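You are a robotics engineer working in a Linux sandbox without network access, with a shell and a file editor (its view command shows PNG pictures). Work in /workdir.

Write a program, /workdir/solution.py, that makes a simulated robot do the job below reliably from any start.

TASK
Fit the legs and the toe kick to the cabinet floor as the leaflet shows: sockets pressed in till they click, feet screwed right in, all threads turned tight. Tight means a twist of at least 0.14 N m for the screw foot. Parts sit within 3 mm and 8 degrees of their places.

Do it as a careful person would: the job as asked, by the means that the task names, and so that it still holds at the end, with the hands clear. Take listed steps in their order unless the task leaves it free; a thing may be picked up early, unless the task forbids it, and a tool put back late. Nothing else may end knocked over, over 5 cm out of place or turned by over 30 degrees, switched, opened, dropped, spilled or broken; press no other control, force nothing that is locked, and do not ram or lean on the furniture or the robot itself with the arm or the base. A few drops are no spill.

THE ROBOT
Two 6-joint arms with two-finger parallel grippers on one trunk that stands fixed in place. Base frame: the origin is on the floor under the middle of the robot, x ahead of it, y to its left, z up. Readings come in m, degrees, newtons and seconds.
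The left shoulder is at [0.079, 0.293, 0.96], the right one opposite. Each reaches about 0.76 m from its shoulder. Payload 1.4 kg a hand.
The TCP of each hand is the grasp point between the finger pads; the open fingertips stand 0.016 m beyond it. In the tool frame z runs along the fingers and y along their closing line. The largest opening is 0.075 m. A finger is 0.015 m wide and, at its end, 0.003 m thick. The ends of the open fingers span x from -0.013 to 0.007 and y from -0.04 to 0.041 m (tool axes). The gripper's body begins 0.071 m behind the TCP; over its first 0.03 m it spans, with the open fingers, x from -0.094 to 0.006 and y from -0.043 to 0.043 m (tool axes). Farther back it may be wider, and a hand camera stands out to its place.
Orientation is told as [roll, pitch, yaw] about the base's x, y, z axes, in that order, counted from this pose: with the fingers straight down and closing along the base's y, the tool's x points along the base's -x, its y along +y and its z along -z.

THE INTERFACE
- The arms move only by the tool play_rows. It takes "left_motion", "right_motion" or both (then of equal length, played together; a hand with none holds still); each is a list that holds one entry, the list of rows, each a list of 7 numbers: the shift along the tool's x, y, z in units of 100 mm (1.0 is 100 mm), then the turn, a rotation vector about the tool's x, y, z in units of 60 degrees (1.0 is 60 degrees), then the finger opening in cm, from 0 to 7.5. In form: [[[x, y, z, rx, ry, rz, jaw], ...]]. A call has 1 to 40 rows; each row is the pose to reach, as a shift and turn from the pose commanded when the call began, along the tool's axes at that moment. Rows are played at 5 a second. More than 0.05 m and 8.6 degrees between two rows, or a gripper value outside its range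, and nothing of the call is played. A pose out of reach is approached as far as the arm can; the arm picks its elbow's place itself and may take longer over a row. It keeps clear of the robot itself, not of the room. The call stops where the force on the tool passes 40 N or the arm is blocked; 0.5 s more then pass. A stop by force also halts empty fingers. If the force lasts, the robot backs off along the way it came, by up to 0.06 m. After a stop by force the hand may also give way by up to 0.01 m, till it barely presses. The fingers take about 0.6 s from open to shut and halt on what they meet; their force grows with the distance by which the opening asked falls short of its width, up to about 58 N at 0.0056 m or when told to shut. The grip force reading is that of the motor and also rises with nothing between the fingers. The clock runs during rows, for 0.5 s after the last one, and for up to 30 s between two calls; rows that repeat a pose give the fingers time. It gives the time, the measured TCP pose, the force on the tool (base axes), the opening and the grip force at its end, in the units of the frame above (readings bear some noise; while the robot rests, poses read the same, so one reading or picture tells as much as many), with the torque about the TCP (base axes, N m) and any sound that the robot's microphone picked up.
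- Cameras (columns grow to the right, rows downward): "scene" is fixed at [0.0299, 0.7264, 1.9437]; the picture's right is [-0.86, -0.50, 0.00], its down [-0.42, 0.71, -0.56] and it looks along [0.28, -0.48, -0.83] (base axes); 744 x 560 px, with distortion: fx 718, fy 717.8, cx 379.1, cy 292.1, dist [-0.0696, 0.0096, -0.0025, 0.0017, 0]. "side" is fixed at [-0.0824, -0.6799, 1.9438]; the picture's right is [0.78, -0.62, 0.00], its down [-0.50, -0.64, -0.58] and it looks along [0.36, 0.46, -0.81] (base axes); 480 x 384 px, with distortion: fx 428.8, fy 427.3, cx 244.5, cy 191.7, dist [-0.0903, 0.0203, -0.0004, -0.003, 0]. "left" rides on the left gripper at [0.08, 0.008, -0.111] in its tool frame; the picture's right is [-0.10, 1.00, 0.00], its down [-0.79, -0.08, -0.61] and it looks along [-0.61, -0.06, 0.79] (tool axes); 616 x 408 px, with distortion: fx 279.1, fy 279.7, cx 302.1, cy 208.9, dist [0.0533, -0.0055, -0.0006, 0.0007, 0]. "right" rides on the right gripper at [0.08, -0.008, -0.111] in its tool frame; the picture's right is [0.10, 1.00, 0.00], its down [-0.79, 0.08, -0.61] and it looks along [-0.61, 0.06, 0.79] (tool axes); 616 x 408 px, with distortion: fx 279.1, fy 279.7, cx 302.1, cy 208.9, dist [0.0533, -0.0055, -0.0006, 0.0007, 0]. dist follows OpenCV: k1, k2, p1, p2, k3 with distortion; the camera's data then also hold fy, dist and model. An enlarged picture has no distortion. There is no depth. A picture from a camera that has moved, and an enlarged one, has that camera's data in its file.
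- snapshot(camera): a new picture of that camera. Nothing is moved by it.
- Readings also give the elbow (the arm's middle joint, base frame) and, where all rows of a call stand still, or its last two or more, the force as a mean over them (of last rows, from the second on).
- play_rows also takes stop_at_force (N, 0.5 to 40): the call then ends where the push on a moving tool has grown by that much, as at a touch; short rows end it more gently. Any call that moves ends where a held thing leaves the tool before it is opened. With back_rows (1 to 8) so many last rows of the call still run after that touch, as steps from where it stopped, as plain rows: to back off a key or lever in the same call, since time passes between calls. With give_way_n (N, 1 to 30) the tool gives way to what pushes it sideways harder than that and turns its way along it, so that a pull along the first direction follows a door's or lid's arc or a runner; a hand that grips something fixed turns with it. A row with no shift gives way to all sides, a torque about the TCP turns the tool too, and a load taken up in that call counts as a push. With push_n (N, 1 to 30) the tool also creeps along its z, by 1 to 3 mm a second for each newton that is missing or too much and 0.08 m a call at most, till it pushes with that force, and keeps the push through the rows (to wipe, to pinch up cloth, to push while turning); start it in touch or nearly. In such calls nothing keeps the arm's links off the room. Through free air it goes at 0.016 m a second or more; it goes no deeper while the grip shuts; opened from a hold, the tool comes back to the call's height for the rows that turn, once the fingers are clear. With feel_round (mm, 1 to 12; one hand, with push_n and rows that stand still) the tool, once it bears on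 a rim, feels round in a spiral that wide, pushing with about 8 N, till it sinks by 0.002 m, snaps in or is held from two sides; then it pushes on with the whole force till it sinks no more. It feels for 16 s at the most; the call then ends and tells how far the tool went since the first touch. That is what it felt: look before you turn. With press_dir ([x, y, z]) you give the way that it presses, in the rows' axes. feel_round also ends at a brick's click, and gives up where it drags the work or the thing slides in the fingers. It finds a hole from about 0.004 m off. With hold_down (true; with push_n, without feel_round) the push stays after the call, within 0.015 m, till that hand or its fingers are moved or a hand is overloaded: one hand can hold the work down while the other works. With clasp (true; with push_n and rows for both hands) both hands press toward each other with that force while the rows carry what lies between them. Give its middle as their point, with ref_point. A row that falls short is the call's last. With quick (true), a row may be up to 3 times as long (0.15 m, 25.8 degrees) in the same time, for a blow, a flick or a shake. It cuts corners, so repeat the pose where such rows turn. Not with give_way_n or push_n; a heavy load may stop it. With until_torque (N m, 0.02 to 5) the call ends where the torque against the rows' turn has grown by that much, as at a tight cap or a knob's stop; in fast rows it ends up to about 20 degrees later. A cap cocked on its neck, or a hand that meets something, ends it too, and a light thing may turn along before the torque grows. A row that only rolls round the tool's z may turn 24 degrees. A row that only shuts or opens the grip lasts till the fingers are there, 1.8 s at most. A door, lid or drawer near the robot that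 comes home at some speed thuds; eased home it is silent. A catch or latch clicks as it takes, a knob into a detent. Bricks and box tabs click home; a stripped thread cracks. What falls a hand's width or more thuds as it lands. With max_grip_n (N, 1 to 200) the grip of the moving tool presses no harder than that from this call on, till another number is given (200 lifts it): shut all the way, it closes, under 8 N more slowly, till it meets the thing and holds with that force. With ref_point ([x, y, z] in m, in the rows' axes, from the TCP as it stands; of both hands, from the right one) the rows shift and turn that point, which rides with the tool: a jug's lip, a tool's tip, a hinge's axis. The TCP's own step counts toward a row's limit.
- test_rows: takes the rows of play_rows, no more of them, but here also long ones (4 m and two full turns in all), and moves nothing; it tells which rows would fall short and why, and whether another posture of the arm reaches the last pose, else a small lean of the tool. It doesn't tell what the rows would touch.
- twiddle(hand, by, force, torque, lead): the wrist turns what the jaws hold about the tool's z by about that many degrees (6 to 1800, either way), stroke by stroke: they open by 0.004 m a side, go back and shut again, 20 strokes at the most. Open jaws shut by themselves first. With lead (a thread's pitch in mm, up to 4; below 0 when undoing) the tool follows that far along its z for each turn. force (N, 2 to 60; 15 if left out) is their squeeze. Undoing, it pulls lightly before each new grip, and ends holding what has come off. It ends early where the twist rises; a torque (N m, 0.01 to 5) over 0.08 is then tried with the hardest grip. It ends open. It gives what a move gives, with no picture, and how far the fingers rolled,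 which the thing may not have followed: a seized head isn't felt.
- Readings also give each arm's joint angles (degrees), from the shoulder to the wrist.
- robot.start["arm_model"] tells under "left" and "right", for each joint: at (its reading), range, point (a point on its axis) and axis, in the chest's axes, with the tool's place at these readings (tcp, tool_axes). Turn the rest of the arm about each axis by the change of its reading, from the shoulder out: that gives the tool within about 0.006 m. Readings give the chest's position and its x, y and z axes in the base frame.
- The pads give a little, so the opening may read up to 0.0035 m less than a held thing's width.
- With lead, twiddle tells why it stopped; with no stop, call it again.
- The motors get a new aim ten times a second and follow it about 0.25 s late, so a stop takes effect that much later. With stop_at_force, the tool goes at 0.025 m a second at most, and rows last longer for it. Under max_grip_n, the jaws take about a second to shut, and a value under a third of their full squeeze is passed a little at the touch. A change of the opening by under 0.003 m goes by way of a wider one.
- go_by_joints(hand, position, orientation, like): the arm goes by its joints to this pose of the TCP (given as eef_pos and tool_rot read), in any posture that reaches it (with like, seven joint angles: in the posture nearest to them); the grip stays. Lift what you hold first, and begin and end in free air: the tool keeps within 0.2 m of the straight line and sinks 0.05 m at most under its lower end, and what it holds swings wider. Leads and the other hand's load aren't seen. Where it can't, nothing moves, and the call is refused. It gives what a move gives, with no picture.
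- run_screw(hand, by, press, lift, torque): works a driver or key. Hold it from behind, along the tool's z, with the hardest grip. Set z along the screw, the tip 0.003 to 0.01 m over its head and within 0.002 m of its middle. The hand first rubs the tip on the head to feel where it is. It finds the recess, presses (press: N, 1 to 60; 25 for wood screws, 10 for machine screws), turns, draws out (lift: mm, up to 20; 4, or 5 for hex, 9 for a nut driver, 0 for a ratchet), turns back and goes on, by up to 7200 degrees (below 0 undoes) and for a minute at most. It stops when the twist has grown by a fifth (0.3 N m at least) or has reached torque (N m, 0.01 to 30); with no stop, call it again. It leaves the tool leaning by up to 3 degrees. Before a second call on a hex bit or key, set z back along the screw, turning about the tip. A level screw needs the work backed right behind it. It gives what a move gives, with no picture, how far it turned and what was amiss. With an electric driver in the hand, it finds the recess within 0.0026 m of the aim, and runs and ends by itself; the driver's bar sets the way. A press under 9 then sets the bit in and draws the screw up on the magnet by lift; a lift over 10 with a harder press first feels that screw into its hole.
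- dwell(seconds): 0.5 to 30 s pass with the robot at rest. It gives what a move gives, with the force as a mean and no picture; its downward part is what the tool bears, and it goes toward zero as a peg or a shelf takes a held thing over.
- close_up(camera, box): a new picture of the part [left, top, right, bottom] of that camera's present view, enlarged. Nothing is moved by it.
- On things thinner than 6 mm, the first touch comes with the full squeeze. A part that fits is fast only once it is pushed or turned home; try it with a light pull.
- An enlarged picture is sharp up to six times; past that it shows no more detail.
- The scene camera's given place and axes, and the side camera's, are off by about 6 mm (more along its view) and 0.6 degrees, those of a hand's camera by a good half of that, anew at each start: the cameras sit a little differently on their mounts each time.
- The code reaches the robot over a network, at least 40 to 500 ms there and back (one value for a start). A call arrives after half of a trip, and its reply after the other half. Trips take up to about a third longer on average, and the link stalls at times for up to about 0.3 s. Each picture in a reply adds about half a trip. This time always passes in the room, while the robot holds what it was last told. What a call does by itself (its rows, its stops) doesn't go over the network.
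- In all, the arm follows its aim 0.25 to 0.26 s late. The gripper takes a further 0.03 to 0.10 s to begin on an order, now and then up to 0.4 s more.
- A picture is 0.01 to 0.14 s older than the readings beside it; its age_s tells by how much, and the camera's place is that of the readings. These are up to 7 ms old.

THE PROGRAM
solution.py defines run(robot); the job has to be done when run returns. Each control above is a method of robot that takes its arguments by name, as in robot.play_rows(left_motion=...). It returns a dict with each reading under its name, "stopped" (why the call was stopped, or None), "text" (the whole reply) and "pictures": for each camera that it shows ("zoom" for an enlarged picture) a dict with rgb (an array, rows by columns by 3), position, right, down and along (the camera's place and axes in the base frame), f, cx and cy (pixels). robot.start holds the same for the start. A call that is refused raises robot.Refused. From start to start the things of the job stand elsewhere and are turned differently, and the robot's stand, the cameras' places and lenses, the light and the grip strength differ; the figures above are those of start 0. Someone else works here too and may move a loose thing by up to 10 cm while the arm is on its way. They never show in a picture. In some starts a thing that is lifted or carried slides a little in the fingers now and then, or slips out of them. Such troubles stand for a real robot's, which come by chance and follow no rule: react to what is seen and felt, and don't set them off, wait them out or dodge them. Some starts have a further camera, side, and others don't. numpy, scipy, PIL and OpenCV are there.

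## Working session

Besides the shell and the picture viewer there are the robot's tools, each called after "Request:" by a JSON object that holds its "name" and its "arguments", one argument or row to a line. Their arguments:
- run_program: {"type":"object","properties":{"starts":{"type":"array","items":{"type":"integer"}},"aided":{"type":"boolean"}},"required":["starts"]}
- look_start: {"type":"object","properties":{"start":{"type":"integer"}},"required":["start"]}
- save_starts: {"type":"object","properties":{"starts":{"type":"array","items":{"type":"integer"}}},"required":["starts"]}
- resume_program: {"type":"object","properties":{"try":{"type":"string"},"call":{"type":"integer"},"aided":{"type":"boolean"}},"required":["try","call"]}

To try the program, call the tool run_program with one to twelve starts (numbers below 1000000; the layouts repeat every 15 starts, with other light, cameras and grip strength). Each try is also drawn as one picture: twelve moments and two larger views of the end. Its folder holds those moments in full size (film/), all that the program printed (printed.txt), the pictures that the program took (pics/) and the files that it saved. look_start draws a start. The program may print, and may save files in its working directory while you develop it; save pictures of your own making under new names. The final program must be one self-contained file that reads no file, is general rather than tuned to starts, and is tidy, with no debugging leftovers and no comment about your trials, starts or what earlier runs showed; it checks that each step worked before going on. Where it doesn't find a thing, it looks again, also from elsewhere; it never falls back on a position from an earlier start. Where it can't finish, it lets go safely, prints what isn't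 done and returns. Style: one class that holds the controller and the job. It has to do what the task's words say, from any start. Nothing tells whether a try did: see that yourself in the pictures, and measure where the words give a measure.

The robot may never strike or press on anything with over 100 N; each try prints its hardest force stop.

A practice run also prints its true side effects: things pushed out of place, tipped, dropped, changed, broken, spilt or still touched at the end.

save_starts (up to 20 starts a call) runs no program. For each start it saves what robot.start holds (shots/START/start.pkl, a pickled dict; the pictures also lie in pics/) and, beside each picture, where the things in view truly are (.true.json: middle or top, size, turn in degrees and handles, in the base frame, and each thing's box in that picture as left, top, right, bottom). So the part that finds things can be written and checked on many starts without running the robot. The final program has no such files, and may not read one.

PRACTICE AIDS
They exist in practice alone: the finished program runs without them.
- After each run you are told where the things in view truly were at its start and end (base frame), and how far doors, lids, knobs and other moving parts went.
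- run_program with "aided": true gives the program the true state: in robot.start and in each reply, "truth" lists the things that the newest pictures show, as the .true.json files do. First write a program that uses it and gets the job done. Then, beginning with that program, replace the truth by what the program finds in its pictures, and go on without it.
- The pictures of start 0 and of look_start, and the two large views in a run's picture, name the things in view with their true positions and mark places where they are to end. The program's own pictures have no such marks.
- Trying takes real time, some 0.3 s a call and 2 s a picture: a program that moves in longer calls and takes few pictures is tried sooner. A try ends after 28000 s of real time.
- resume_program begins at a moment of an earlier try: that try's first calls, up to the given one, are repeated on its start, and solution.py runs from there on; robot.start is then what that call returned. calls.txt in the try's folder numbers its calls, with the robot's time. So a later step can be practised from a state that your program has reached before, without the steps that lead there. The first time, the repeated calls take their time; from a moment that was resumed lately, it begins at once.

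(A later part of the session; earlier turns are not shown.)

```bash
cd /workdir && cat tools/lg.sh; cat dev/common.py; cat dev/full.py; W=200 tools/lg.sh 021_start73 40 110
```

```text
#!/bin/bash
# lg.sh run from to [grep]: compact log lines by call number
awk -v a=$2 -v b=$3 '{n=substr($1,2)+0} n>=a && n<=b' /workdir/runs/$1*/log.txt | grep -vE "^#[0-9]+ [0-9.]+ +view" | grep -E "${4:-.}" | sed 's/  */ /g; s/\[ /[/g; s/\. / /g; s/\.\]/]/g; s/-0 /0 /g; s/the commanded pose is now the measured one//; s/<next_step//' | sed -E "${Q:-s/ q \[.*e \[[^]]*\]//}" | cut -c1-${W:-215}


import pickle, time, os, glob, sys, traceback
np.set_printoptions(precision=2, suppress=True, linewidth=250)
def mmdeg(t): return (np.asarray(t) * np.r_[[1000] * 3, [1 / DEG] * 3]).round(1)
SHARED = {**{n: v for n, v in globals().items() if isinstance(v, SimpleNamespace)}, **{'kind ' + n: k for n, k in KINDS.items()}}
def shape_name(shape): return next((n for n, v in SHARED.items() if v is shape), '?')
class Saver(pickle.Pickler):
    def persistent_id(s, o): return next((n for n, v in SHARED.items() if v is o), None) if isinstance(o, SimpleNamespace) else None
class Loader(pickle.Unpickler):
    def persistent_load(s, n): return SHARED[n]
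class Counted:
    def __init__(s, robot): s.__dict__.update(r=robot, n=0)
    def __getattr__(s, k):
        a = getattr(s.r, k)
        if k in ('start', 'Refused'): return a
        def f(**kw): s.__dict__['n'] += 1; return a(**kw)
        return f
DEV = None
_fit_shape = fit_shape
def fit_shape(views, shape, guess, spread, screens=(), starts=4):
    fit = _fit_shape(views, shape, guess, spread, screens, starts)
    who = sys._getframe(1); names = []
    while who and len(names) < 3:
        if not who.f_code.co_name.startswith('<') and who.f_code.co_name != 'wrapped': names.append(who.f_code.co_name)
        who = who.f_back
    if DEV and names[0] not in ('search_view', 'check_open_legs', 'find_leaflet') and 'survey' not in names[:2] and 'rating' not in names and 'search_views' not in names:
        DEV.fits += 1
        d = None if not fit else mmdeg(np.r_[fit.pose[:3, 3] - guess[:3, 3], to_twist(fit.pose @ inverse(guess))[3:]])
        DEV.say(f'  fit{DEV.fits} {names[0]}<{names[1]} {shape_name(shape)} v{[v.number for v in views]}', *(() if not fit else ('moved', d, 'at', mmdeg(to_twist(fit.pose)), 'score %.2f n %d' % (fit.score, fit.count))))
        Saver(DEV.fitfile).dump(dict(n=DEV.fits, who=names, shape=shape, guess=guess, spread=spread, screens=list(screens), starts=starts, views=[v.number for v in views], fit=fit)); DEV.fitfile.flush()
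    return fit
class Dev(CabinetFitter):
    KEEP = ('stands', 'arms', 'fixtures', 'loose', 'fitted', 'tight', 'kick_hung', 'hangings', 'drags', 'doubts', 'floor_seen', 'surveyed', 'setbacks', 'random', 'ready', 'framed')
    def __init__(s, robot):
        global DEV
        DEV = s; s.logfile = open('log.txt', 'w'); s.fitfile = open('fits.pkl', 'wb'); s.viewfile = open('views.pkl', 'wb'); s.statefile = open('states.pkl', 'wb')
        s.fits = s.nviews = 0; s.t0 = time.time(); s.active = None
        super().__init__(Counted(robot))
    def say(s, *a): print('#%d %.1f' % (s.robot.n, s.reading['time_s']), *a, file=s.logfile, flush=True)
    def photo(s, name, *a, **k):
        v = super().photo(name, *a, **k); s.nviews += 1; v.number = s.nviews
        d = {k: x for k, x in vars(v).items() if k not in ('rgb', 'blurs')}; d['jpg'] = cv2.imencode('.jpg', v.rgb, [cv2.IMWRITE_JPEG_QUALITY, 96, cv2.IMWRITE_JPEG_SAMPLING_FACTOR, cv2.IMWRITE_JPEG_SAMPLING_FACTOR_444])[1]; d['time'] = s.reading['time_s']
        Saver(s.viewfile).dump(d); s.viewfile.flush(); s.say(f'  view{v.number} {name}'); return v
    def call(s, control, **a):
        r = super().call(control, **a); s.last = (control, a, r)
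        if control != 'play_rows': s.tell(s.arms[HANDS.index(a['hand'])])
        return r
    def play(s, arm, path, **o):
        r = super().play(arm, path, **o); s.tell(arm); return r
    def tell(s, arm):
        control, a, r = s.last; h = arm.name; R = s.reading
        extra = {k: R[k] for k in R if not k.startswith(('left', 'right', 'chest', 'stop')) and k not in ('text', 'pictures', 'time_s', 'truth')}
        who = sys._getframe(2); names = []
        while who and len(names) < 2:
            if who.f_code.co_name not in ('follow', 'play', 'wrapped', 'call'): names.append(who.f_code.co_name)
            who = who.f_back
        P = s.load_pose(arm) if arm.load else s.pose(arm); A = true_pose(arm, arm.aim)
        s.say('   ', h[0], '<'.join(names), len(a.get(h + '_motion', [[]])[0]), 'load' if arm.load else 'tcp', (P[:3, 3] * 1000).round(1), 'off', mmdeg(np.r_[s.pose(arm)[:3, 3] - A[:3, 3], to_twist(s.pose(arm) @ inverse(A))[3:]]),
              'F', np.array(R[h + '_force']), 'T', np.array(R[h + '_torque']), 'gap %.1f' % (s.width(arm) * 1000), R[h + '_finger_force'], 'q', (arm.joints / DEG).round().astype(int), 'e', ((arm.sent - arm.joints) / DEG).round(2), *([f'!! {r} {extra}'] if r or extra else []))
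    def save(s):
        Saver(s.statefile).dump((s.robot.n, {k: getattr(s, k) for k in s.KEEP if hasattr(s, k)})); s.statefile.flush()
    def next_step(s):
        s.save(); s.say('STEP', s.still_to_do()[0], 'real %.0f cpu %.0f' % (time.time() - s.t0, time.process_time()))
        super().next_step()
    def survey(s):
        s.save(); super().survey()
        s.say('SURVEY', [(t.kind.name, *(middle_of(t) * 1000).round().astype(int).tolist(), round(lean(t.pose) / DEG)) for t in s.loose], 'fitted', list(s.fitted), 'leaflet', mmdeg(to_twist(s.fixtures['leaflet'][1])))
    def calibrate(s, arm):
        super().calibrate(arm); e = arm.errors
        s.say('CALIB', arm.name, len(arm.sightings), 'zeros', e[ZEROS] / DEG, 'offset', hand_offset(e) * 1000, 'stand', mmdeg(e[STAND]), 'mount', mmdeg(e[MOUNT]))
    def drag_floor(s, way):
        s.say('GRASP drag', (way * 1000).round()); super().drag_floor(way)
    def refer_to(s, floor):
        s.say('RESULT floor moved', mmdeg(to_twist(floor))); super().refer_to(floor)
    def draw_nearer(s, nip):
        s.say('GRASP nip', nip.arm.name, nip.part.kind.name, (middle_of(nip.part) * 1000).round(), 'pitch %.0f' % (180 - lean(nip.hand) / DEG), 'joints', (joints_for(nip.arm, nip.hand)[0] / DEG).round(), 'way', (nip.way * 1000).round())
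        super().draw_nearer(nip)
    def close_on(s, arm, thing, hand):
        s.say('GRASP', arm.name, thing.kind.name, (middle_of(thing) * 1000).round(), 'pitch %.0f' % (180 - lean(hand) / DEG), 'joints', (joints_for(arm, hand)[0] / DEG).round())
        super().close_on(arm, thing, hand)
def noted(name):
    plain = getattr(Dev, name)
    def wrapped(s, *a, **k):
        try: r = plain(s, *a, **k)
        except Exception as e:
            if not hasattr(e, 'told'): e.told = True; s.say('TROUBLE in', name, repr(e), [f.name + ':%d' % f.lineno for f in traceback.extract_tb(e.__traceback__) if f.name != 'wrapped'])
            raise
        if name in ('feel_in', 'push_home', 'tighten', 'slide_kick', 'tap'): s.say('RESULT' if name != 'tap' else '  tap', name, (r * 1000).round(1) if name == 'tap' else mmdeg(to_twist(r)) if np.ndim(r) else r)
        return r
    setattr(Dev, name, wrapped)
for _n in 'feel_in push_home tighten slide_kick tap next_step survey prepare let_go'.split(): noted(_n)
def unpickled(fn):
    f = open(fn, 'rb')
    while True:
        try: yield Loader(f).load()
        except EOFError: return
def resumed(robot, run, call):
    """the fitter as it was at this call of an earlier try"""
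    n = int(run.split('start')[1]); now = robot.start; robot.start = pickle.load(open(f'/workdir/shots/{n % 15}/start.pkl', 'rb')) if not os.path.exists(f'/workdir/runs/{run}/start.pkl') else pickle.load(open(f'/workdir/runs/{run}/start.pkl', 'rb'))
    s = Dev(robot); s.reading = now; s.robot.__dict__['n'] = call
    vars(s).update([state for k, state in unpickled(f'/workdir/runs/{run}/states.pkl') if k == call][-1]); return s
MOST_SETBACKS = 5
def run(robot):
    pickle.dump(robot.start, open('start.pkl', 'wb'))
    s = Dev(robot); s.work(); s.save(); print('t', s.reading['time_s'], 'real %.0f cpu %.0f' % (time.time() - s.t0, time.process_time()))
#40 60.0 r travel<calibrate 10 tcp [-18 -24.7 148.3] off [1.4 -1.7 -1.7 -0.6 0.3 0.1] F [4.8 2.4 0.9] T [-0.06 0.04 0.01] gap 74.9 0.0
#41 60.0 CALIB right 7 zeros [0.11 -0.36 0.72 -0.13 3.06 -4.69] offset [0.46 8.12 1.16] stand [-1.6 -2.9 -0.5 0 -0.1 0.5] mount [4.6 3.1 -1.8 -0.3 0 -0.2]
#42 61.2 l renew_order<survey 0 tcp [-230.9 498.7 248.2] off [0.5 0.4 -1.1 0.1 -0.1 -0.2] F [0.4 -0.6 -1.2] T [0.07 0.05 0.02] gap 74.9 0.0
#43 65.3 r travel<park 17 tcp [-241.7 -467 250 ] off [2.4 -1.5 0 -0.2 -0.1 0.7] F [1.6 0.2 0.1] T [-0.01 -0.02 -0.01] gap 74.9 0.1
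#44 66.2 r renew_order<survey 0 tcp [-241.7 -467 250.1] off [2.4 -1.5 0 -0.2 -0.1 0.7] F [1 -1.3 0.3] T [-0.01 0.02 -0.04] gap 74.9 0.1
#54 66.2 fit1 best_of<see_kick KICK v[29, 30] moved [-3 7.7 0 0 0 0.1] at [185 -0.2 6 0 0 0 ] score 0.72 n 591
#54 66.2 fit2 best_of<see_kick KICK v[29, 30] moved [-3 7.7 0 0 0 0.1] at [185 -0.2 6 0 0 0 ] score 0.73 n 591
#54 66.2 SURVEY [('holder', -5, 314, 12, 0), ('holder', 26, -311, 11, 0), ('toe kick', 185, 0, 56, 0), ('socket', -151, 254, 21, 0), ('socket', -110, -365, 21, 0), ('tube', 263, 319, 54, 0), ('tube', 
#54 66.2 STEP 4 x socket real 375 cpu 52
#55 108.9 l travel<go_over 23 tcp [27.4 144.9 94.8] off [0 -0.7 1.4 -0.5 -0.3 0.4] F [-1.7 2.6 -0.1] T [-0.03 -0.01 0.03] gap 52.1 0.0
#56 108.9 fit3 refit<look_closely TUBE v[31] moved [-6.2 2.2 -2.7 1 15.4 3.3] at [24 218.8 34.4 42.3 100.5 -98.1] score 0.90 n 100
#57 111.0 l travel<go_over 5 tcp [23.8 151.7 88.1] off [-1.2 0.1 -2.2 0.8 0.4 -0.1] F [2 -2.7 0.7] T [0.05 0.02 0.04] gap 52.1 0.0
#57 111.0 GRASP left tube [25 164 34] pitch 16 joints [-37 50 82 53 -12 56]
#58 112.0 l move<close_on 2 tcp [25.4 149.9 80.3] off [0.4 -1.7 3.5 -0.2 -0.5 0.1] F [3.6 -2.1 -0.6] T [0.04 0.04 0.01] gap 52.1 0.0
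#59 113.7 l move<close_on 5 tcp [26.8 150.6 49.7] off [1.7 -1.1 4.4 -0.3 -0.5 -0.4] F [0.7 -0.8 -0.1] T [0.05 0.02 0.02] gap 52.1 0.0
#60 114.6 l settle<close_on 1 tcp [23.9 152.2 44.1] off [-1.2 0.6 -1.3 -0.3 0.3 0 ] F [-5.8 5.5 0.8] T [-0.01 -0.13 -0.03] gap 52.1 0.1
#61 115.5 l settle<close_on 1 tcp [25.2 151 43.6] off [0.2 -0.6 -1.7 -0.3 -0.1 -0.2] F [5.4 -3.2 -2.3] T [0.04 0.08 -0.01] gap 52.1 0.1
#62 117.1 l set_gap<close_on 1 tcp [25.2 151.3 43.7] off [0.2 -0.3 -1.7 -0.3 0 0 ] F [-0.4 0.5 -0.3] T [0.01 -0.05 -0.01] gap 33.1 57.0
#63 118.8 l move<fetch 5 load [23 219.7 74.2] off [-0.9 0.4 -7.5 0.2 0.5 -0.1] F [0.4 -0.4 -2.1] T [0.02 -0.04 -0.03] gap 33.1 57.0
#64 118.8 fit4 regard_load<fetch TUBE v[32] moved [-0.4 -2.1 0.6 -0.4 -0.5 0.2] at [22.6 218 74.9 42.2 100.5 -98 ] score 0.83 n 83
#65 121.4 l travel<set_down 7 load [-2.1 369.1 83.9] off [0.1 -0.5 0 0 0 -0.1] F [-0.2 -0.2 -0.8] T [0.01 0.03 0.02] gap 0.0 43.0 !! stopped in row 7 (left hand): the held thing left the tool;  {}
#65 121.4 TROUBLE in next_step RuntimeError('the left arm was stopped: stopped in row 7 (left hand): the held thing left the tool; ') ['next_step:2353', 'next_step:2260', 'advance:1752', 'deliver:1799
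#66 122.3 l let_go<work 1 tcp [-1.7 303.7 92.9] off [0.1 -0.5 0 0 0 -0.1] F [0.3 0.5 0.1] T [-0.01 0.03 -0.01] gap 0.0 43.1
#67 123.4 l set_gap<let_go 1 tcp [-1.4 303.6 92.7] off [0.4 -0.6 -0.2 0 -0.1 -0.1] F [0 0.2 -0.1] T [0.03 0.02 -0.02] gap 17.9 0.1
#68 125.3 l let_go<work 6 tcp [-1.8 303.3 176.4] off [-0.2 0.4 -3.5 0 0.2 -0.1] F [0.2 -1.2 -0.5] T [-0.02 -0.04 0 ] gap 17.9 0.0
#69 130.6 l travel<park 23 tcp [-229.7 500.4 248 ] off [1.7 2.1 -1.3 0.1 -0.1 -0.5] F [2 4.2 2.3] T [-0.06 0.07 -0.06] gap 17.9 0.0
#70 131.4 l renew_order<survey 0 tcp [-230.3 499.9 248.3] off [1.1 1.6 -1 0 0 -0.4] F [-0.3 0.2 -2.4] T [0.1 -0.01 -0.04] gap 17.9 0.0
#71 132.3 r renew_order<survey 0 tcp [-242.7 -466.2 249.5] off [1.4 -0.7 -0.5 0 -0.1 0.4] F [0.7 -0.8 1 ] T [0.01 -0.03 -0.01] gap 74.9 0.0
#80 168.0 l travel<look_over 15 tcp [91.4 168.2 251.4] off [-1.2 1.2 1.5 0 -0.1 0.2] F [-1.9 0 -0.3] T [-0.03 0 0.01] gap 17.9 0.1
#82 174.9 l travel<look_over 7 tcp [90.4 357.6 250.4] off [-0.1 -0.6 0.5 0.1 -0.5 0 ] F [-2.7 -0.5 -1.6] T [0.02 0 -0.03] gap 17.9 0.0
#84 178.6 l travel<look_over 8 tcp [-139.6 347.7 250.3] off [-0.9 -1.3 0.3 -0.2 0.8 -0.2] F [1.5 0.2 1.4] T [0.01 0.04 -0.02] gap 17.9 0.1
#86 184.1 l travel<look_over 10 tcp [-54.9 62.3 250.8] off [1.2 0.9 0.8 -0.4 -0.4 0.1] F [-1.3 1.8 -1.6] T [0.01 -0.02 -0.02] gap 17.9 0.1
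#88 192.7 l travel<park 17 tcp [-231.2 497.7 250.5] off [0.2 -0.6 1.2 -0.2 0.2 -0.5] F [0.4 0.1 0.3] T [-0.03 0.02 -0.03] gap 17.9 0.1
#89 196.1 r travel<look_over 14 tcp [88 -161 252.2] off [-1 -4.2 2.2 -0.1 -0.1 -0.2] F [-1.8 -0.2 0.1] T [-0.01 0.03 0.03] gap 74.9 0.0
#91 200.9 r travel<look_over 7 tcp [109.9 -350 222.1] off [0.7 1.3 2.1 0 -0.4 0.4] F [-10.9 1.6 -4.3] T [0.01 -0.14 0.05] gap 74.9 0.1
#93 205.0 r travel<look_over 8 tcp [-136.5 -338.8 249.8] off [1 0.9 -0.2 0.3 0.5 0.3] F [1.9 0.8 0.6] T [0 0.03 0.02] gap 74.9 0.1
#96 205.0 fit5 best_of<see_kick KICK v[48, 49] moved [0 0.1 0 0 0 0 ] at [185 -0.1 6 0 0 0 ] score 0.74 n 591
#96 205.0 fit6 best_of<see_kick KICK v[48, 49] moved [0 0.1 0 0 0 0 ] at [185 -0.1 6 0 0 0 ] score 0.74 n 591
#96 205.0 SURVEY [('holder', -5, 314, 12, 0), ('holder', 26, -311, 11, 0), ('toe kick', 185, 0, 56, 0), ('socket', -151, 254, 21, 0), ('socket', -110, -365, 21, 0), ('tube', 263, 319, 54, 0), ('tube',
#96 205.0 STEP 4 x socket real 662 cpu 107
#97 211.6 r travel<go_over 7 tcp [-110.6 -256.7 82.4] off [1 -0.8 3.5 0.3 -0.3 0.1] F [0 -0.4 -0.2] T [0.03 0.01 0.02] gap 58.1 0.1
#98 211.6 fit7 refit<look_closely SOCKET v[50] moved [-0.9 0.5 0.1 0.4 0.1 0.6] at [-109.9 -256.9 0.1 0.3 0 60 ] score 0.90 n 173
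#99 213.5 r travel<go_over 4 tcp [-114.4 -255.5 78.1] off [-1.3 -0.3 -0.4 0.4 0.7 0.2] F [1.6 -0.2 0.5] T [0.04 0.08 0.02] gap 58.1 0.1
#99 213.5 GRASP right socket [-110 -257 22] pitch 10 joints [2 12 144 15 2 37]
#100 214.5 r move<close_on 2 tcp [-111.4 -255.3 67.7] off [1.7 -0.1 2.7 0.1 -0.7 -0.3] F [-0.1 -0.6 0.7] T [0.01 0 0 ] gap 58.1 0.1
#101 216.2 r move<close_on 5 tcp [-112.3 -254.9 33.9] off [0.8 0.3 0.4 -0.2 -0.4 -0.3] F [-0.3 0.2 1.3] T [0.04 0.01 0 ] gap 58.1 0.0
#102 217.8 r set_gap<close_on 1 tcp [-113.5 -255.4 32.7] off [-0.4 -0.2 -0.8 -0.3 -0.1 -0.2] F [0.6 0.2 0.7] T [-0.01 0.03 0.02] gap 39.9 56.3
#103 219.5 r move<fetch 5 load [-111 -257.1 42.4] off [-1.3 -0.4 -3.5 -0.4 0.3 -0.2] F [-0.3 0.5 -1.9] T [0.01 -0.07 0 ] gap 39.9 56.8
#104 219.5 fit8 regard_load<fetch SOCKET v[51] moved [0.9 -0.3 0.6 -0.1 -0.6 -0.2] at [-110.5 -257.4 42.5 0 -0.1 59.8] score 0.81 n 143
#105 222.3 r travel<take_aim 9 load [77.3 -122.1 43.5] off [2 -1.8 0.4 -0.4 -0.4 -0.8] F [-7.4 -3.2 -0.2] T [0.02 -0.1 0 ] gap 39.9 57.0
#106 222.3 fit9 regard_load<take_aim SOCKET v[52] moved [2 0.4 -1.5 0.1 0.1 -0.1] at [79 -121.7 41.9 -0.6 -0.1 89.2] score 0.78 n 143
#106 222.3 fit10 take_aim<deliver LEG_HOLES v[52] moved [0.3 0.2 0 0 0 0 ] at [75.3 -119.8 0 0 0 0 ] score 0.79 n 16
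#107 224.2 r tap<feel_in 4 load [74.8 -121.4 24.7] off [-0.4 -1.5 2.7 -0.1 0.2 0 ] F [-0.6 0.2 -0.4] T [-0.03 0.02 -0.03] gap 39.9 56.7
#108 225.4 r tap<feel_in 3 load [74 -122.2 15.7] off [8.7 2.8 16.6 0.9 -1.7 0.1] F [3.2 0 7.1] T [0.07 -0.08 0.07] gap 39.9 56.6
#108 225.4 tap tap [-1.3 -2.5 -2.3]
#109 226.7 r bear<push_home 3 load [74 -122.3 14.9] off [15.1 7.6 24.6 1.8 -3.3 0.3] F [0.9 0.5 10.7] T [0.06 -0.2 -0.02] gap 39.9 57.0
#110 228.0 r bear<push_home 3 load [73.3 -122.9 13.7] off [27.5 13.4 38.8 3.2 -5.9 0.3] F [-0.5 -0.4 15.8] T [0.17 -0.3 0 ] gap 39.9 56.8
```

```bash
cd /workdir && cat src/f_plan.py
```

```text
# -------------------------------------------------------------------------------------------------- planning
# The hand and the arm are balls (x, y, z, radius) that must keep clear of the things and of the robot itself.

def lattice(x, y, z, step):
    sides = (np.linspace(low, high, 1 + int(np.ceil((high - low) / step))) for low, high in (x, y, z))
    return np.array([(*point, 0.0) for point in itertools.product(*sides)]) * MM


FINGER_BALLS = np.vstack([lattice((near, far), (0, thick), (z, z), 30) for z, near, far, thick in (
    (16, -10, 4, 3), (5, -13, 5, 5.5), (-5, -16, 6, 8), (-20, -25, 7, 14), (-35, -35, 7, 20), (-56, -100, 8, 29))])
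BODY_BALLS = np.vstack([lattice((-94, 6), (-43, 43), (-101, -62), 40), lattice((-30, 6), (-12, 12), (-62, -62), 18),
                        np.array([(-44, 0, -125, 30), (-44, 0, -166, 40), *((x, 0, -124, 8) for x in (20, 45, 70))]) * MM])
CAMERA_BALLS = lattice((-13, 13), (-13, 13), (-26, 0), 26)
SLAB = joined(prism(box((-160, 160), (-435, 435)), 790, 860, spacing=1000))  # what the arms stand on, in the robot's base frame

HAND_ROOM = lattice((-100, 95), (-46, 46), (-206, -71), 200)[:, :3]

# A grasp is a yaw and a pitch in the thing's own axes, with the TCP a short or a longer way back from the thing's axis.
YAWS = np.arange(24) * 15 * DEG
PITCHES = np.r_[-180:-30:10, -30:80:5, 80:180:10] * DEG
BACKS = np.array([5 * MM, 11.5 * MM])
PAD = np.array([-3 * MM, 0, 0])  # the middle of the finger pads in the tool's axes
SPARE = 18 * MM  # how much wider than a thing the fingers open
RISE = 45 * MM  # how far over a place the hand arrives and leaves
NIP_RISE = 25 * MM  # the same where the arm is at full stretch
HOVER = 25 * MM  # how far over its leg a part is aimed
STAGING = 14.0  # the cost of setting a thing down and taking it anew
MOST_SETBACKS, MOST_STEPS = 30, 90
# Looks at the floor's holes: the hand's turn and pitch (degrees), and how far back from the middle and how high it is.
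CALIBRATION = ((0, 0, 0.06, 0.20), (-65, 0, 0.05, 0.17), (-30, 22, 0.13, 0.19), (0, 38, 0.16, 0.17), (30, 22, 0.13, 0.19),
               (65, 0, 0.05, 0.17), (10, 8, 0.03, 0.15), (-15, 15, 0.1, 0.22), (20, 30, 0.18, 0.22), (-40, 8, 0.08, 0.2),
               (45, 10, 0.08, 0.2), (0, 25, 0.12, 0.15))


def hand_balls(arm, gap):
    finger = FINGER_BALLS + (0, gap / 2, 0, 0)
    return np.vstack([finger, finger * (1, -1, 1, 1), BODY_BALLS, np.c_[carry(arm.mount, CAMERA_BALLS[:, :3]), np.zeros(8)]])


def load_balls(load):
    points = load.kind.shape.edges[:, :3]
    points = carry(load.grip, points[np.linspace(0, len(points) - 1, 150).astype(int)])
    return np.c_[points, np.zeros(len(points))]


def robot_shape(arm, joints, links=True):
    """Bodies that take in the robot's slab and an arm's foot, and also its links and its gripper's body."""
    corners = [arm.links.base - 0.1 * UP, arm.links.base, *(arm_points(arm.links, joints) if links else ())]
    ball = 52 * MM * unit(lattice((-1, 1), (-1, 1), (-1, 1), 1)[::2, :3] + 1e-9)
    bodies = [SLAB.corners, *(np.vstack([a + ball, b + ball]) for a, b in zip(corners, corners[1:]))]
    bodies += [carry(forward(arm.links, joints), HAND_ROOM)] * links
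    return SimpleNamespace(solids=[convex(body) for body in bodies]), true_stand(arm, arm.errors)


def from_rod(points, start, end):
    start, way = start[..., None, :], (end - start)[..., None, :]
    share = np.clip(((points - start) * way).sum(-1) / (way * way).sum(-1), 0, 1)
    return np.linalg.norm(points - start - share[..., None] * way, axis=-1)


def own_clearance(arm, joints, balls):
    """How near the balls come to the robot's slab, and to the arm's own foot and upper part."""
    links, poses = arm.links, forward(arm.links, joints)
    clear = np.full(len(joints), 30 * MM)
    low, high = SLAB.corners.min(0), SLAB.corners.max(0)
    near = poses[:, 0, 3] < high[0] + np.abs(balls[:, :3]).max() + 30 * MM
    points, elbow = carry(poses[near], balls[:, :3]), arm_points(links, joints[near])[0]
    outside = np.maximum(low - points, points - high)
    slab = np.linalg.norm(np.maximum(outside, 0), axis=-1) + np.minimum(outside.max(-1), 0)
    foot = from_rod(points, links.base - 0.1 * UP, links.base) - 46 * MM
    upper = from_rod(points, links.base + links.shoulder * unit((elbow - links.base) * (1, 1, 0)), elbow) - 43 * MM
    clear[near] = (np.min([slab, foot, upper], 0) - balls[:, 3]).min(1, initial=30 * MM)
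    return clear


def clearance(arm, joints, balls, bodies):
    """How near the balls, the wrist and the forearm come to some bodies."""
    elbow, pitch, wrist = (carry(true_stand(arm, arm.errors), point) for point in arm_points(arm.links, joints))
    motor = wrist + 70 * MM * unit(np.cross(wrist - pitch, np.cross(UP, pitch - elbow)))
    links = np.stack([motor, *(pitch + (elbow - pitch) * share for share in (0, 0.2, 0.4, 0.6))], 1)
    points = np.concatenate([carry(true_pose(arm, joints), balls[:, :3]), links], 1)
    radii = np.r_[balls[:, 3], [40 * MM] * 5]
    thin = radii < 10 * MM
    return np.minimum((distances(points[:, thin], bodies, 38 * MM) - radii[thin]).min(1),
                      (distances(points[:, ~thin], bodies, 70 * MM) - radii[~thin]).min(1))


def pose_costs(arm, poses, gap, bodies, rise=RISE, askew=8 * DEG, margin=(1 * MM, 0.0)):
    """How awkward it is for a hand to come down onto each pose; infinite where it can't, or closes too far askew."""
    costs = np.full(len(poses), np.inf)
    fits = np.nonzero((poses[:, 2, 2] < -0.2) & (np.abs(poses[:, 2, 1]) < np.sin(askew)))[0]
    (joints, room), (raised, more_room) = (joints_for(arm, shift(z=z) @ poses[fits]) for z in (0, rise))
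    room = np.minimum(room, more_room)
    fits, joints, raised, room = (column[room > margin[1]] for column in (fits, joints, raised, room))
    if len(fits):
        balls = hand_balls(arm, gap)
        own = np.minimum(own_clearance(arm, joints, balls), own_clearance(arm, raised, balls))
        clear = np.minimum(clearance(arm, joints, balls, bodies), own - 4 * MM)
        cost = (np.maximum(10 * MM - clear, 0) / (2.5 * MM)) ** 2 + (np.maximum(8 * DEG - room, 0) / (4 * DEG)) ** 2
        cost += (np.maximum(25 * MM - own, 0) / (9 * MM)) ** 2
        cost += 0.5 * joints[:, 5] ** 2 + 2 * joints[:, 4] ** 2 + 2 * (np.pi - lean(poses[fits])) ** 2
        costs[fits] = np.where(clear > margin[0], cost + 10 * (len(arm.sightings) < 5), np.inf)
    return costs


def in_sight(arm, poses, point, bodies):
    """Whether the hand's camera, with the hand at each pose, sees a point past the bodies that don't lie right at it."""
    cameras, seen = (poses @ arm.mount)[:, :3, 3], np.ones(len(poses), bool)
    for shape, pose in bodies:
        if seen.any() and 6 * MM < distances(point[None], [(shape, pose)], 0.15)[0] < 0.15:
            seen &= ~hidden(cameras, point, shape.solids, pose, 4 * MM)
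    return seen


def grasp_poses(place, yaw, pitch, back):
    return tool_pose(place, yaw, pitch) @ rigid(place=-PAD - np.multiply.outer(back, UP))


def closes_freely(kind, poses, width):
    """Whether the hand, at these poses in a thing's axes, can close on it without meeting it anywhere else."""
    balls = np.vstack([(FINGER_BALLS + (0, (width + spare) / 2, 0, 0)) * (1, side, 1, 1)
                       for spare in (9 * MM, SPARE) for side in (1, -1)] + [BODY_BALLS])
    clear = distances(carry(poses, balls[:, :3]), [(kind.shape, np.eye(4))]) - balls[:, 3] * (balls[:, 3] < 10 * MM)
    return clear.min(-1, initial=1) > 3 * MM


@lru_cache(None)
def grasps(name):
    """The grasps of a kind of thing by yaw, pitch and depth, and what speaks against each."""
    kind = KINDS[name]
    yaw, pitch, back = np.meshgrid(YAWS, PITCHES, BACKS, indexing="ij")
    poses = grasp_poses(kind.grip * UP, yaw, pitch, back)
    square_on = np.abs(wrap(yaw, np.pi / 2)) < DEG if name == "socket" else True
    liking = {"tube": 28 * DEG, "clip": 10 * DEG}.get(name, 0.0)
    costs = 3 * (back > BACKS[0]) + 1.5 * (pitch - liking) ** 2 + 6 * (name == "tube") * (np.abs(pitch) < 17 * DEG)
    return poses, np.where(closes_freely(kind, poses, kind.width) & square_on, costs, np.inf)


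def grasp_table(arms, kind, pose, bodies, rise=RISE):
    """The costs of all grasps of a thing at a pose, by arm, yaw, pitch and depth."""
    poses, costs = grasps(kind.name)
    usable = np.isfinite(costs)
    table = np.full((len(arms), *costs.shape), np.inf, np.float32)
    for number, arm in enumerate(arms):
        table[number][usable] = pose_costs(arm, pose @ poses[usable], kind.width + SPARE, bodies, rise) + costs[usable] / 2
        fits = np.isfinite(table[number])
        seen = in_sight(arm, shift(z=rise) @ pose @ poses[fits], carry(pose, [kind.middle * UP])[0], bodies)
        table[number][fits] += np.where(seen, 0, np.inf)
    return table


@lru_cache(None)
def nips(name):
    """Ways to get at an upright clip or foot from farther off than by any grasp, in its own axes, and what speaks against
    each: the shut fingertips hook into the clip's ring; the rolled hand pinches the edge of the foot's head."""
    if name == "foot":
        yaw, roll, pitch = np.array(list(itertools.product(YAWS / DEG, (-90, 90), (70, 75)))).T * DEG
        hands = tool_pose((0, 0, 34 * MM), yaw, pitch) @ spin(2, roll) @ rigid(place=-PAD - 33 * MM * UP)
        return SimpleNamespace(poses=hands, costs=6.0 * (pitch < 72 * DEG), gap=34 * MM, back=shift(z=-22 * MM), lift=5 * MM)
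    yaw, roll, pitch, inset = np.array(list(itertools.product(YAWS, np.arange(-2, 3) * 45 * DEG, np.arange(25, 66, 5) * DEG,
                                                              np.array([-4, 2, 8]) * MM))).T
    room = (17.7 * MM + inset) * np.tan(np.where(roll == 0, 85, 76) * DEG - pitch)
    hands = tool_pose(np.zeros(3), yaw, pitch) @ spin(2, roll)
    tips = carry(hands, np.vstack([FINGER_BALLS[:4, :3], FINGER_BALLS[:4, :3] * (1, -1, 1)]))
    hands[:, :2, 3] = inset[:, None] * np.c_[np.cos(yaw), np.sin(yaw)] - tips.mean(1)[:, :2]
    hands[:, 2, 3] = 18 * MM - np.clip(room - 2 * MM, 4 * MM, 8 * MM) - tips[..., 2].min(1)
    costs = np.where(room > 5 * MM, (np.maximum(12 * MM - room, 0) / (2 * MM)) ** 2 + (inset / (4 * MM)) ** 2, np.inf)
    return SimpleNamespace(poses=hands, costs=costs, gap=0.0, back=np.eye(4), lift=0.0)


def best_nip(arms, part, bodies):
    """The best way to draw a part towards an arm, along a free lane, or None."""
    if part.kind.name not in ("clip", "foot") or lean(part.pose) > 10 * DEG:
        return None
    nip, choices = nips(part.kind.name), []
    hands = part.pose @ nip.poses
    for arm in arms:
        costs = nip.costs + pose_costs(arm, hands, nip.gap, bodies, 0, np.pi / 2)
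        over = shift(z=NIP_RISE) @ hands @ nip.back
        costs += pose_costs(arm, over, nip.gap, bodies, 0, np.pi / 2) / 2
        costs[~in_sight(arm, over, middle_of(part), bodies)] = np.inf
        best = np.argsort(costs)[:min(np.isfinite(costs).sum(), 12)]
        inward = unit((carry(arm.stand, [arm.links.base])[0] - part.pose[:3, 3]) * (1, 1, 0))
        for turn, length in itertools.product(np.arange(-45, 46, 15) * DEG, (35 * MM, 50 * MM, 70 * MM)) if len(best) else ():
            lane = rigid(place=np.outer((0.5, 1), about(2, turn) @ inward * length))
            free = distances(carry(lane @ part.pose, part.kind.shape.edges[:, :3] + 5 * MM * UP), [body for body in bodies if body[0] is not BENCH]).min()
            if free > 4 * MM:
                total = costs[best] + sum(pose_costs(arm, step @ hands[best] @ nip.back, nip.gap, bodies, NIP_RISE, np.pi / 2) for step in lane) / 2
                total += (70 * MM - length * np.cos(turn)) / (3 * MM) + (30 * MM - free) / (3 * MM)
                choices.append(SimpleNamespace(cost=total.min(), arm=arm, part=part, hand=hands[best[total.argmin()]], way=lane[1, :3, 3]))
    return min((choice for choice in choices if np.isfinite(choice.cost)), key=lambda choice: choice.cost, default=None)


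def blindness(grasp):
    """What speaks against a grasp for fitting: from a hand that leans far, the camera hardly sees the leg below."""
    return np.maximum(np.arcsin(-grasp[..., 2, 0].clip(-1, 1)) - 42 * DEG, 0) / (1.2 * DEG)


def like_turns(kind):
    """Turns about its own axis that leave a thing as it is."""
    return spin(2, YAWS[::len(YAWS) // (kind.turns or len(YAWS))])


def folded(kind, table):
    """A table for a thing that may take any of its like turns; it is shorter by the yaws that are then the same."""
    return table.reshape(len(table), len(like_turns(kind)), -1, *table.shape[2:]).min(1)


def staging_costs(direct, tables, risks):
    """Given the cost of going straight to a goal from each grasp, and the tables of some resting poses, the least cost
    onward from each grasp, and from each of the resting poses."""
    held, resting_costs = direct, np.zeros(len(tables))
    for _ in range(3):
        resting_costs = (tables + held).min((1, 2, 3, 4)) + STAGING + risks
        held = np.minimum(direct, (tables + resting_costs[:, None, None, None, None]).min(0))
    return held, resting_costs


def way_up(arm, joints, height, outward):
    """Joint angles along a line that takes the hand higher. It draws in where the arm would be too short, and moves
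    out by a share of the height where the hand is near the arm's foot."""
    links = arm.links
    offset = arm_points(links, joints)[1] - links.base
    height = np.clip(0.38 - offset[2], 0, height)
    heights = np.linspace(0, height, 1 + int(np.ceil(height / 0.04)))[1:, None]
    out, up = np.hypot(*offset[:2]), offset[2] + heights
    span = links.upper + links.fore - (15 * MM if outward else 5 * MM) - np.linalg.norm(hand_offset(arm.errors)) / 2
    longest = np.sqrt(span ** 2 - up ** 2) + links.shoulder
    wanted = np.clip(out, np.minimum(out + outward * heights, 0.28), longest)
    raised = backward(links, rigid(place=(wanted / out - 1) * offset * (1, 1, 0) + heights * UP) @ forward(links, joints))[0]
    return np.vstack([joints, np.clip(raised, links.limits[:, 0] + DEG, links.limits[:, 1] - DEG)])


def through(corners, step=2 * DEG):
    """Joint angles along straight lines through the corners."""
    return np.vstack([corners[0], *(np.linspace(a, b, 2 + int(np.abs(b - a).max() / step))[1:] for a, b in zip(corners, corners[1:]))])


def find_route(arm, start, end, balls, bodies):
    """The stretches (corners in joint space) of a way that keeps well clear of everything, or as clear as may be; else None."""
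    lifts = [(0, 0), *itertools.product((0.03, 0.06, 0.1, 0.15, 0.2), (0, 1))]
    ups, downs = ([(lift[0], way_up(arm, joints, *lift)) for lift in lifts] for joints in (start, end))
    routes = []
    for (a, up), (b, down) in itertools.product(ups, downs):
        routes.append((a + b + 0.3 * abs(a - b), [up, [up[-1], down[-1]], down[::-1]]))
        for share in (0.5, 0.0, 1.0) if a == b > 0.09 else ():
            hub = start + (end - start) * share
            hub[1:5] = np.array([5, 90, 70, 0]) * DEG
            routes.append((1 + a, [up, [up[-1], hub, down[-1]], down[::-1]]))
    best, least = None, 18 * MM
    for _, stretches in sorted(routes, key=lambda route: route[0]):
        path = np.vstack([through(stretch) for stretch in stretches])
        clear = np.minimum(clearance(arm, path, balls, bodies), own_clearance(arm, path, balls) + 12 * MM)
        poses = forward(arm.links, path)
        wanted = np.minimum(np.minimum(*(clear[n] - 2 * MM + 0.25 * apart(poses, poses[n]) for n in (0, -1))), 26 * MM)
        lack = (wanted - clear).max()
        if lack < least and clear.min() > min(clear[0], clear[-1], 12 * MM) - 4 * MM:
            best, least = [stretch for stretch in stretches if len(stretch) > 1], lack - 1 * MM
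            if lack <= 0:
                break
    return best


def staging_spots(bodies, grounds, reserved, count=16):
    """Free, even places on the bench, the holders and the floor, well apart, none near the reserved ones."""
    places = np.mgrid[-0.15:0.26:0.015, -0.465:0.47:0.015, 0:1].reshape(3, -1).T
    places[:, 2] = ground_height(places, grounds)
    ring = np.c_[disc(72, 12) * MM, np.zeros(12)]
    even = (ground_height((places[:, None] + ring).reshape(-1, 3), grounds).reshape(-1, 12) == places[:, 2:]).all(1)
    standing = [(shape, pose) for shape, pose in bodies if all(shape is not ground for ground in (BENCH, FLOOR, HOLDER))]
    free = np.where(even, distances(places + 12 * MM * UP, standing, 0.09), 0)
    pockets = [(pocket, 45 * MM) for shape, pose in grounds if shape is HOLDER for pocket in carry(pose, POCKETS)]
    for place, reach in (*reserved, *pockets):
        free[np.linalg.norm(places[:, :2] - place[:2], axis=1) < reach] = 0
    spots = []
    while len(spots) < count and free.max() > 42 * MM:
        spots.append(places[(free - 0.02 * np.linalg.norm(places, axis=1) * (free > 0)).argmax()])
        free[np.linalg.norm(places - spots[-1], axis=1) < 75 * MM] = 0
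    return spots
```

```bash
cd /workdir && W=900 tools/lg.sh 021_start73 90 2000 'SURVEY|TROUBLE' | cut -c1-900 | head -12; W=200 tools/lg.sh 021_start73 90 2000 'STEP|GRASP' | tail -22; ls runs/021_start73* | head -20; cat tools/state.py
```

```text
#96 205.0 SURVEY [('holder', -5, 314, 12, 0), ('holder', 26, -311, 11, 0), ('toe kick', 185, 0, 56, 0), ('socket', -151, 254, 21, 0), ('socket', -110, -365, 21, 0), ('tube', 263, 319, 54, 0), ('tube', 156, 241, 55, 0), ('clip', 247, -51, 9, 0), ('clip', 243, -217, 10, 0), ('foot', -10, -457, 33, 0), ('foot', -86, -454, 33, 0), ('foot', 255, -325, 33, 0), ('foot', 257, 44, 30, 0), ('socket', -31, 462, 22, 0), ('tube', 116, 408, 54, 0), ('socket', -109, -257, 22, 0), ('tube', 326, 196, 18, 89)] fitted [] leaflet [305.4 20.3 -0.2 -0.1 0 -1.3]
#259 444.2 TROUBLE in next_step RuntimeError('no tube can be brought to its place') ['next_step:2353', 'next_step:2260', 'advance:1749', 'make_way:1784']
#290 538.4 SURVEY [('holder', -5, 314, 12, 0), ('holder', 26, -311, 11, 0), ('toe kick', 185, 0, 56, 0), ('clip', 247, -51, 9, 0), ('clip', 243, -217, 10, 0), ('foot', -10, -457, 33, 0), ('foot', -86, -454, 33, 0), ('foot', 255, -325, 33, 0), ('foot', 257, 44, 30, 0), ('tube', 147, 61, 17, 90)] fitted [('socket', 1), ('socket', 0), ('socket', 2), ('socket', 3), ('tube', 0), ('tube', 1), ('tube', 3)] leaflet [305.4 20.3 -0.2 -0.1 0 -1.3]
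#290 538.4 TROUBLE in next_step RuntimeError('no tube can be brought to its place') ['next_step:2353', 'next_step:2260', 'advance:1749', 'make_way:1784']
#318 633.9 SURVEY [('holder', -5, 314, 12, 0), ('holder', 26, -311, 11, 0), ('toe kick', 185, 0, 56, 0), ('clip', 247, -51, 9, 0), ('clip', 243, -217, 10, 0), ('foot', -10, -457, 33, 0), ('foot', -86, -454, 33, 0), ('foot', 255, -325, 33, 0), ('foot', 257, 44, 30, 0), ('tube', 147, 45, 18, 90)] fitted [('socket', 1), ('socket', 0), ('socket', 2), ('socket', 3), ('tube', 0), ('tube', 1), ('tube', 3)] leaflet [305.4 20.3 -0.2 -0.1 0 -1.3]
#318 633.9 TROUBLE in next_step RuntimeError('no tube can be brought to its place') ['next_step:2353', 'next_step:2260', 'advance:1749', 'make_way:1784']
#346 729.0 SURVEY [('holder', -5, 314, 12, 0), ('holder', 26, -311, 11, 0), ('toe kick', 185, 0, 56, 0), ('clip', 247, -51, 9, 0), ('clip', 243, -217, 10, 0), ('foot', -10, -457, 33, 0), ('foot', -86, -454, 33, 0), ('foot', 255, -325, 33, 0), ('foot', 257, 44, 30, 0)] fitted [('socket', 1), ('socket', 0), ('socket', 2), ('socket', 3), ('tube', 0), ('tube', 1), ('tube', 3)] leaflet [305.4 20.3 -0.2 -0.1 0 -1.3]
#346 729.0 TROUBLE in next_step RuntimeError('no tube is to be seen') ['next_step:2353', 'next_step:2260', 'advance:1747']
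#374 807.2 SURVEY [('holder', -5, 314, 12, 0), ('holder', 26, -311, 11, 0), ('toe kick', 185, 0, 56, 0), ('clip', 247, -51, 9, 0), ('clip', 243, -217, 10, 0), ('foot', -10, -457, 33, 0), ('foot', -86, -454, 33, 0), ('foot', 255, -325, 33, 0), ('foot', 257, 44, 30, 0)] fitted [('socket', 1), ('socket', 0), ('socket', 2), ('socket', 3), ('tube', 0), ('tube', 1), ('tube', 3)] leaflet [305.4 20.3 -0.2 -0.1 0 -1.3]
#374 807.2 TROUBLE in next_step RuntimeError('no tube is to be seen') ['next_step:2353', 'next_step:2260', 'advance:1747']
#96 205.0 STEP 4 x socket real 662 cpu 107
#99 213.5 GRASP right socket [-110 -257 22] pitch 10 joints [2 12 144 15 2 37]
#118 236.9 STEP 4 x socket real 742 cpu 109
#121 240.6 GRASP right socket [73 -122 40] pitch 5 joints [19 50 76 49 -1 24]
#138 262.7 STEP 3 x socket real 822 cpu 110
#142 272.2 GRASP left socket [-32 464 23] pitch 0 joints [25 36 107 35 1 7]
#158 295.5 STEP 2 x socket real 904 cpu 111
#161 300.7 GRASP left socket [-153 256 23] pitch 1 joints [-30 10 147 21 1 49]
#180 324.7 STEP 1 x socket real 973 cpu 112
#184 333.6 GRASP right socket [-111 -362 23] pitch 1 joints [-17 21 132 27 -3 -28]
#200 353.5 STEP 4 x tube real 1022 cpu 113
#204 364.2 GRASP left tube [116 411 55] pitch 20 joints [11 38 92 27 1 3]
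#221 386.0 STEP 3 x tube real 1062 cpu 117
#224 393.0 GRASP left tube [265 320 57] pitch 35 joints [2 59 58 27 14 23]
#240 414.8 STEP 2 x tube real 1102 cpu 120
#243 422.3 GRASP left tube [157 243 54] pitch 20 joints [-10 46 78 33 -3 -9]
#259 444.2 STEP 1 x tube real 1159 cpu 123
#290 538.4 STEP 1 x tube real 1345 cpu 184
#318 633.9 STEP 1 x tube real 1518 cpu 250
#346 729.0 STEP 1 x tube real 1678 cpu 314
#374 807.2 STEP 1 x tube real 1790 cpu 362
calls.txt
film
film.png
fits.pkl
log.txt
pics
printed.txt
solution.py
start.pkl
states.pkl
views.pkl
import sys; sys.path.insert(0,'/workdir/tools')
from dv import *
import lib, glob
SHARED = {**{n: v for n, v in vars(lib).items() if isinstance(v, SimpleNamespace)}, **{'kind ' + n: k for n, k in KINDS.items()}}
class Loader(pickle.Unpickler):
    def persistent_load(s, n): return SHARED[n]
def unpickled(run,what):
    f = open(f'/workdir/runs/{run}/{what}.pkl', 'rb')
    while True:
        try: yield Loader(f).load()
        except EOFError: return
def views(run,numbers=None):
    out={}
    for d in unpickled(run,'views'):
        if numbers is None or d['number'] in numbers:
            d['rgb']=cv2.imdecode(d.pop('jpg'),1); d['blurs']={}; out[d['number']]=SimpleNamespace(**d)
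    return out
def fits(run): return {f['n']:SimpleNamespace(**f) for f in unpickled(run,'fits')}
def states(run): return list(unpickled(run,'states'))
def show(run,ns,which=0):
    F=fits(run); V=views(run,{n for k in ns for n in F[k].views}); ims=[]
    for k in ns:
        f=F[k]
        for n in f.views if which is None else f.views[which:which+1]:
            v=V[n]; im=bright(v.rgb); draw(im,v,f.shape,f.guess,(0,120,255),f.screens,0.7)
            if f.fit: draw(im,v,f.shape,f.fit.pose,(255,0,0),f.screens,0.9)
            cv2.putText(im,f'{run[4:]} fit{k} {f.who[0]} {f.fit.score if f.fit else 0:.2f}',(5,18),0,0.55,(0,255,0),2); ims.append(im)
    return ims
if __name__=='__main__':
    ims=[]
    for a in sys.argv[1:]:
        run,ns=a.split(':'); ims+=show(run,[int(n) for n in ns.split(',')],None)
    sheet(ims,min(len(ims),2 if len(ims)<=4 else 3),scale=1 if len(ims)<=4 else 0.8)
```

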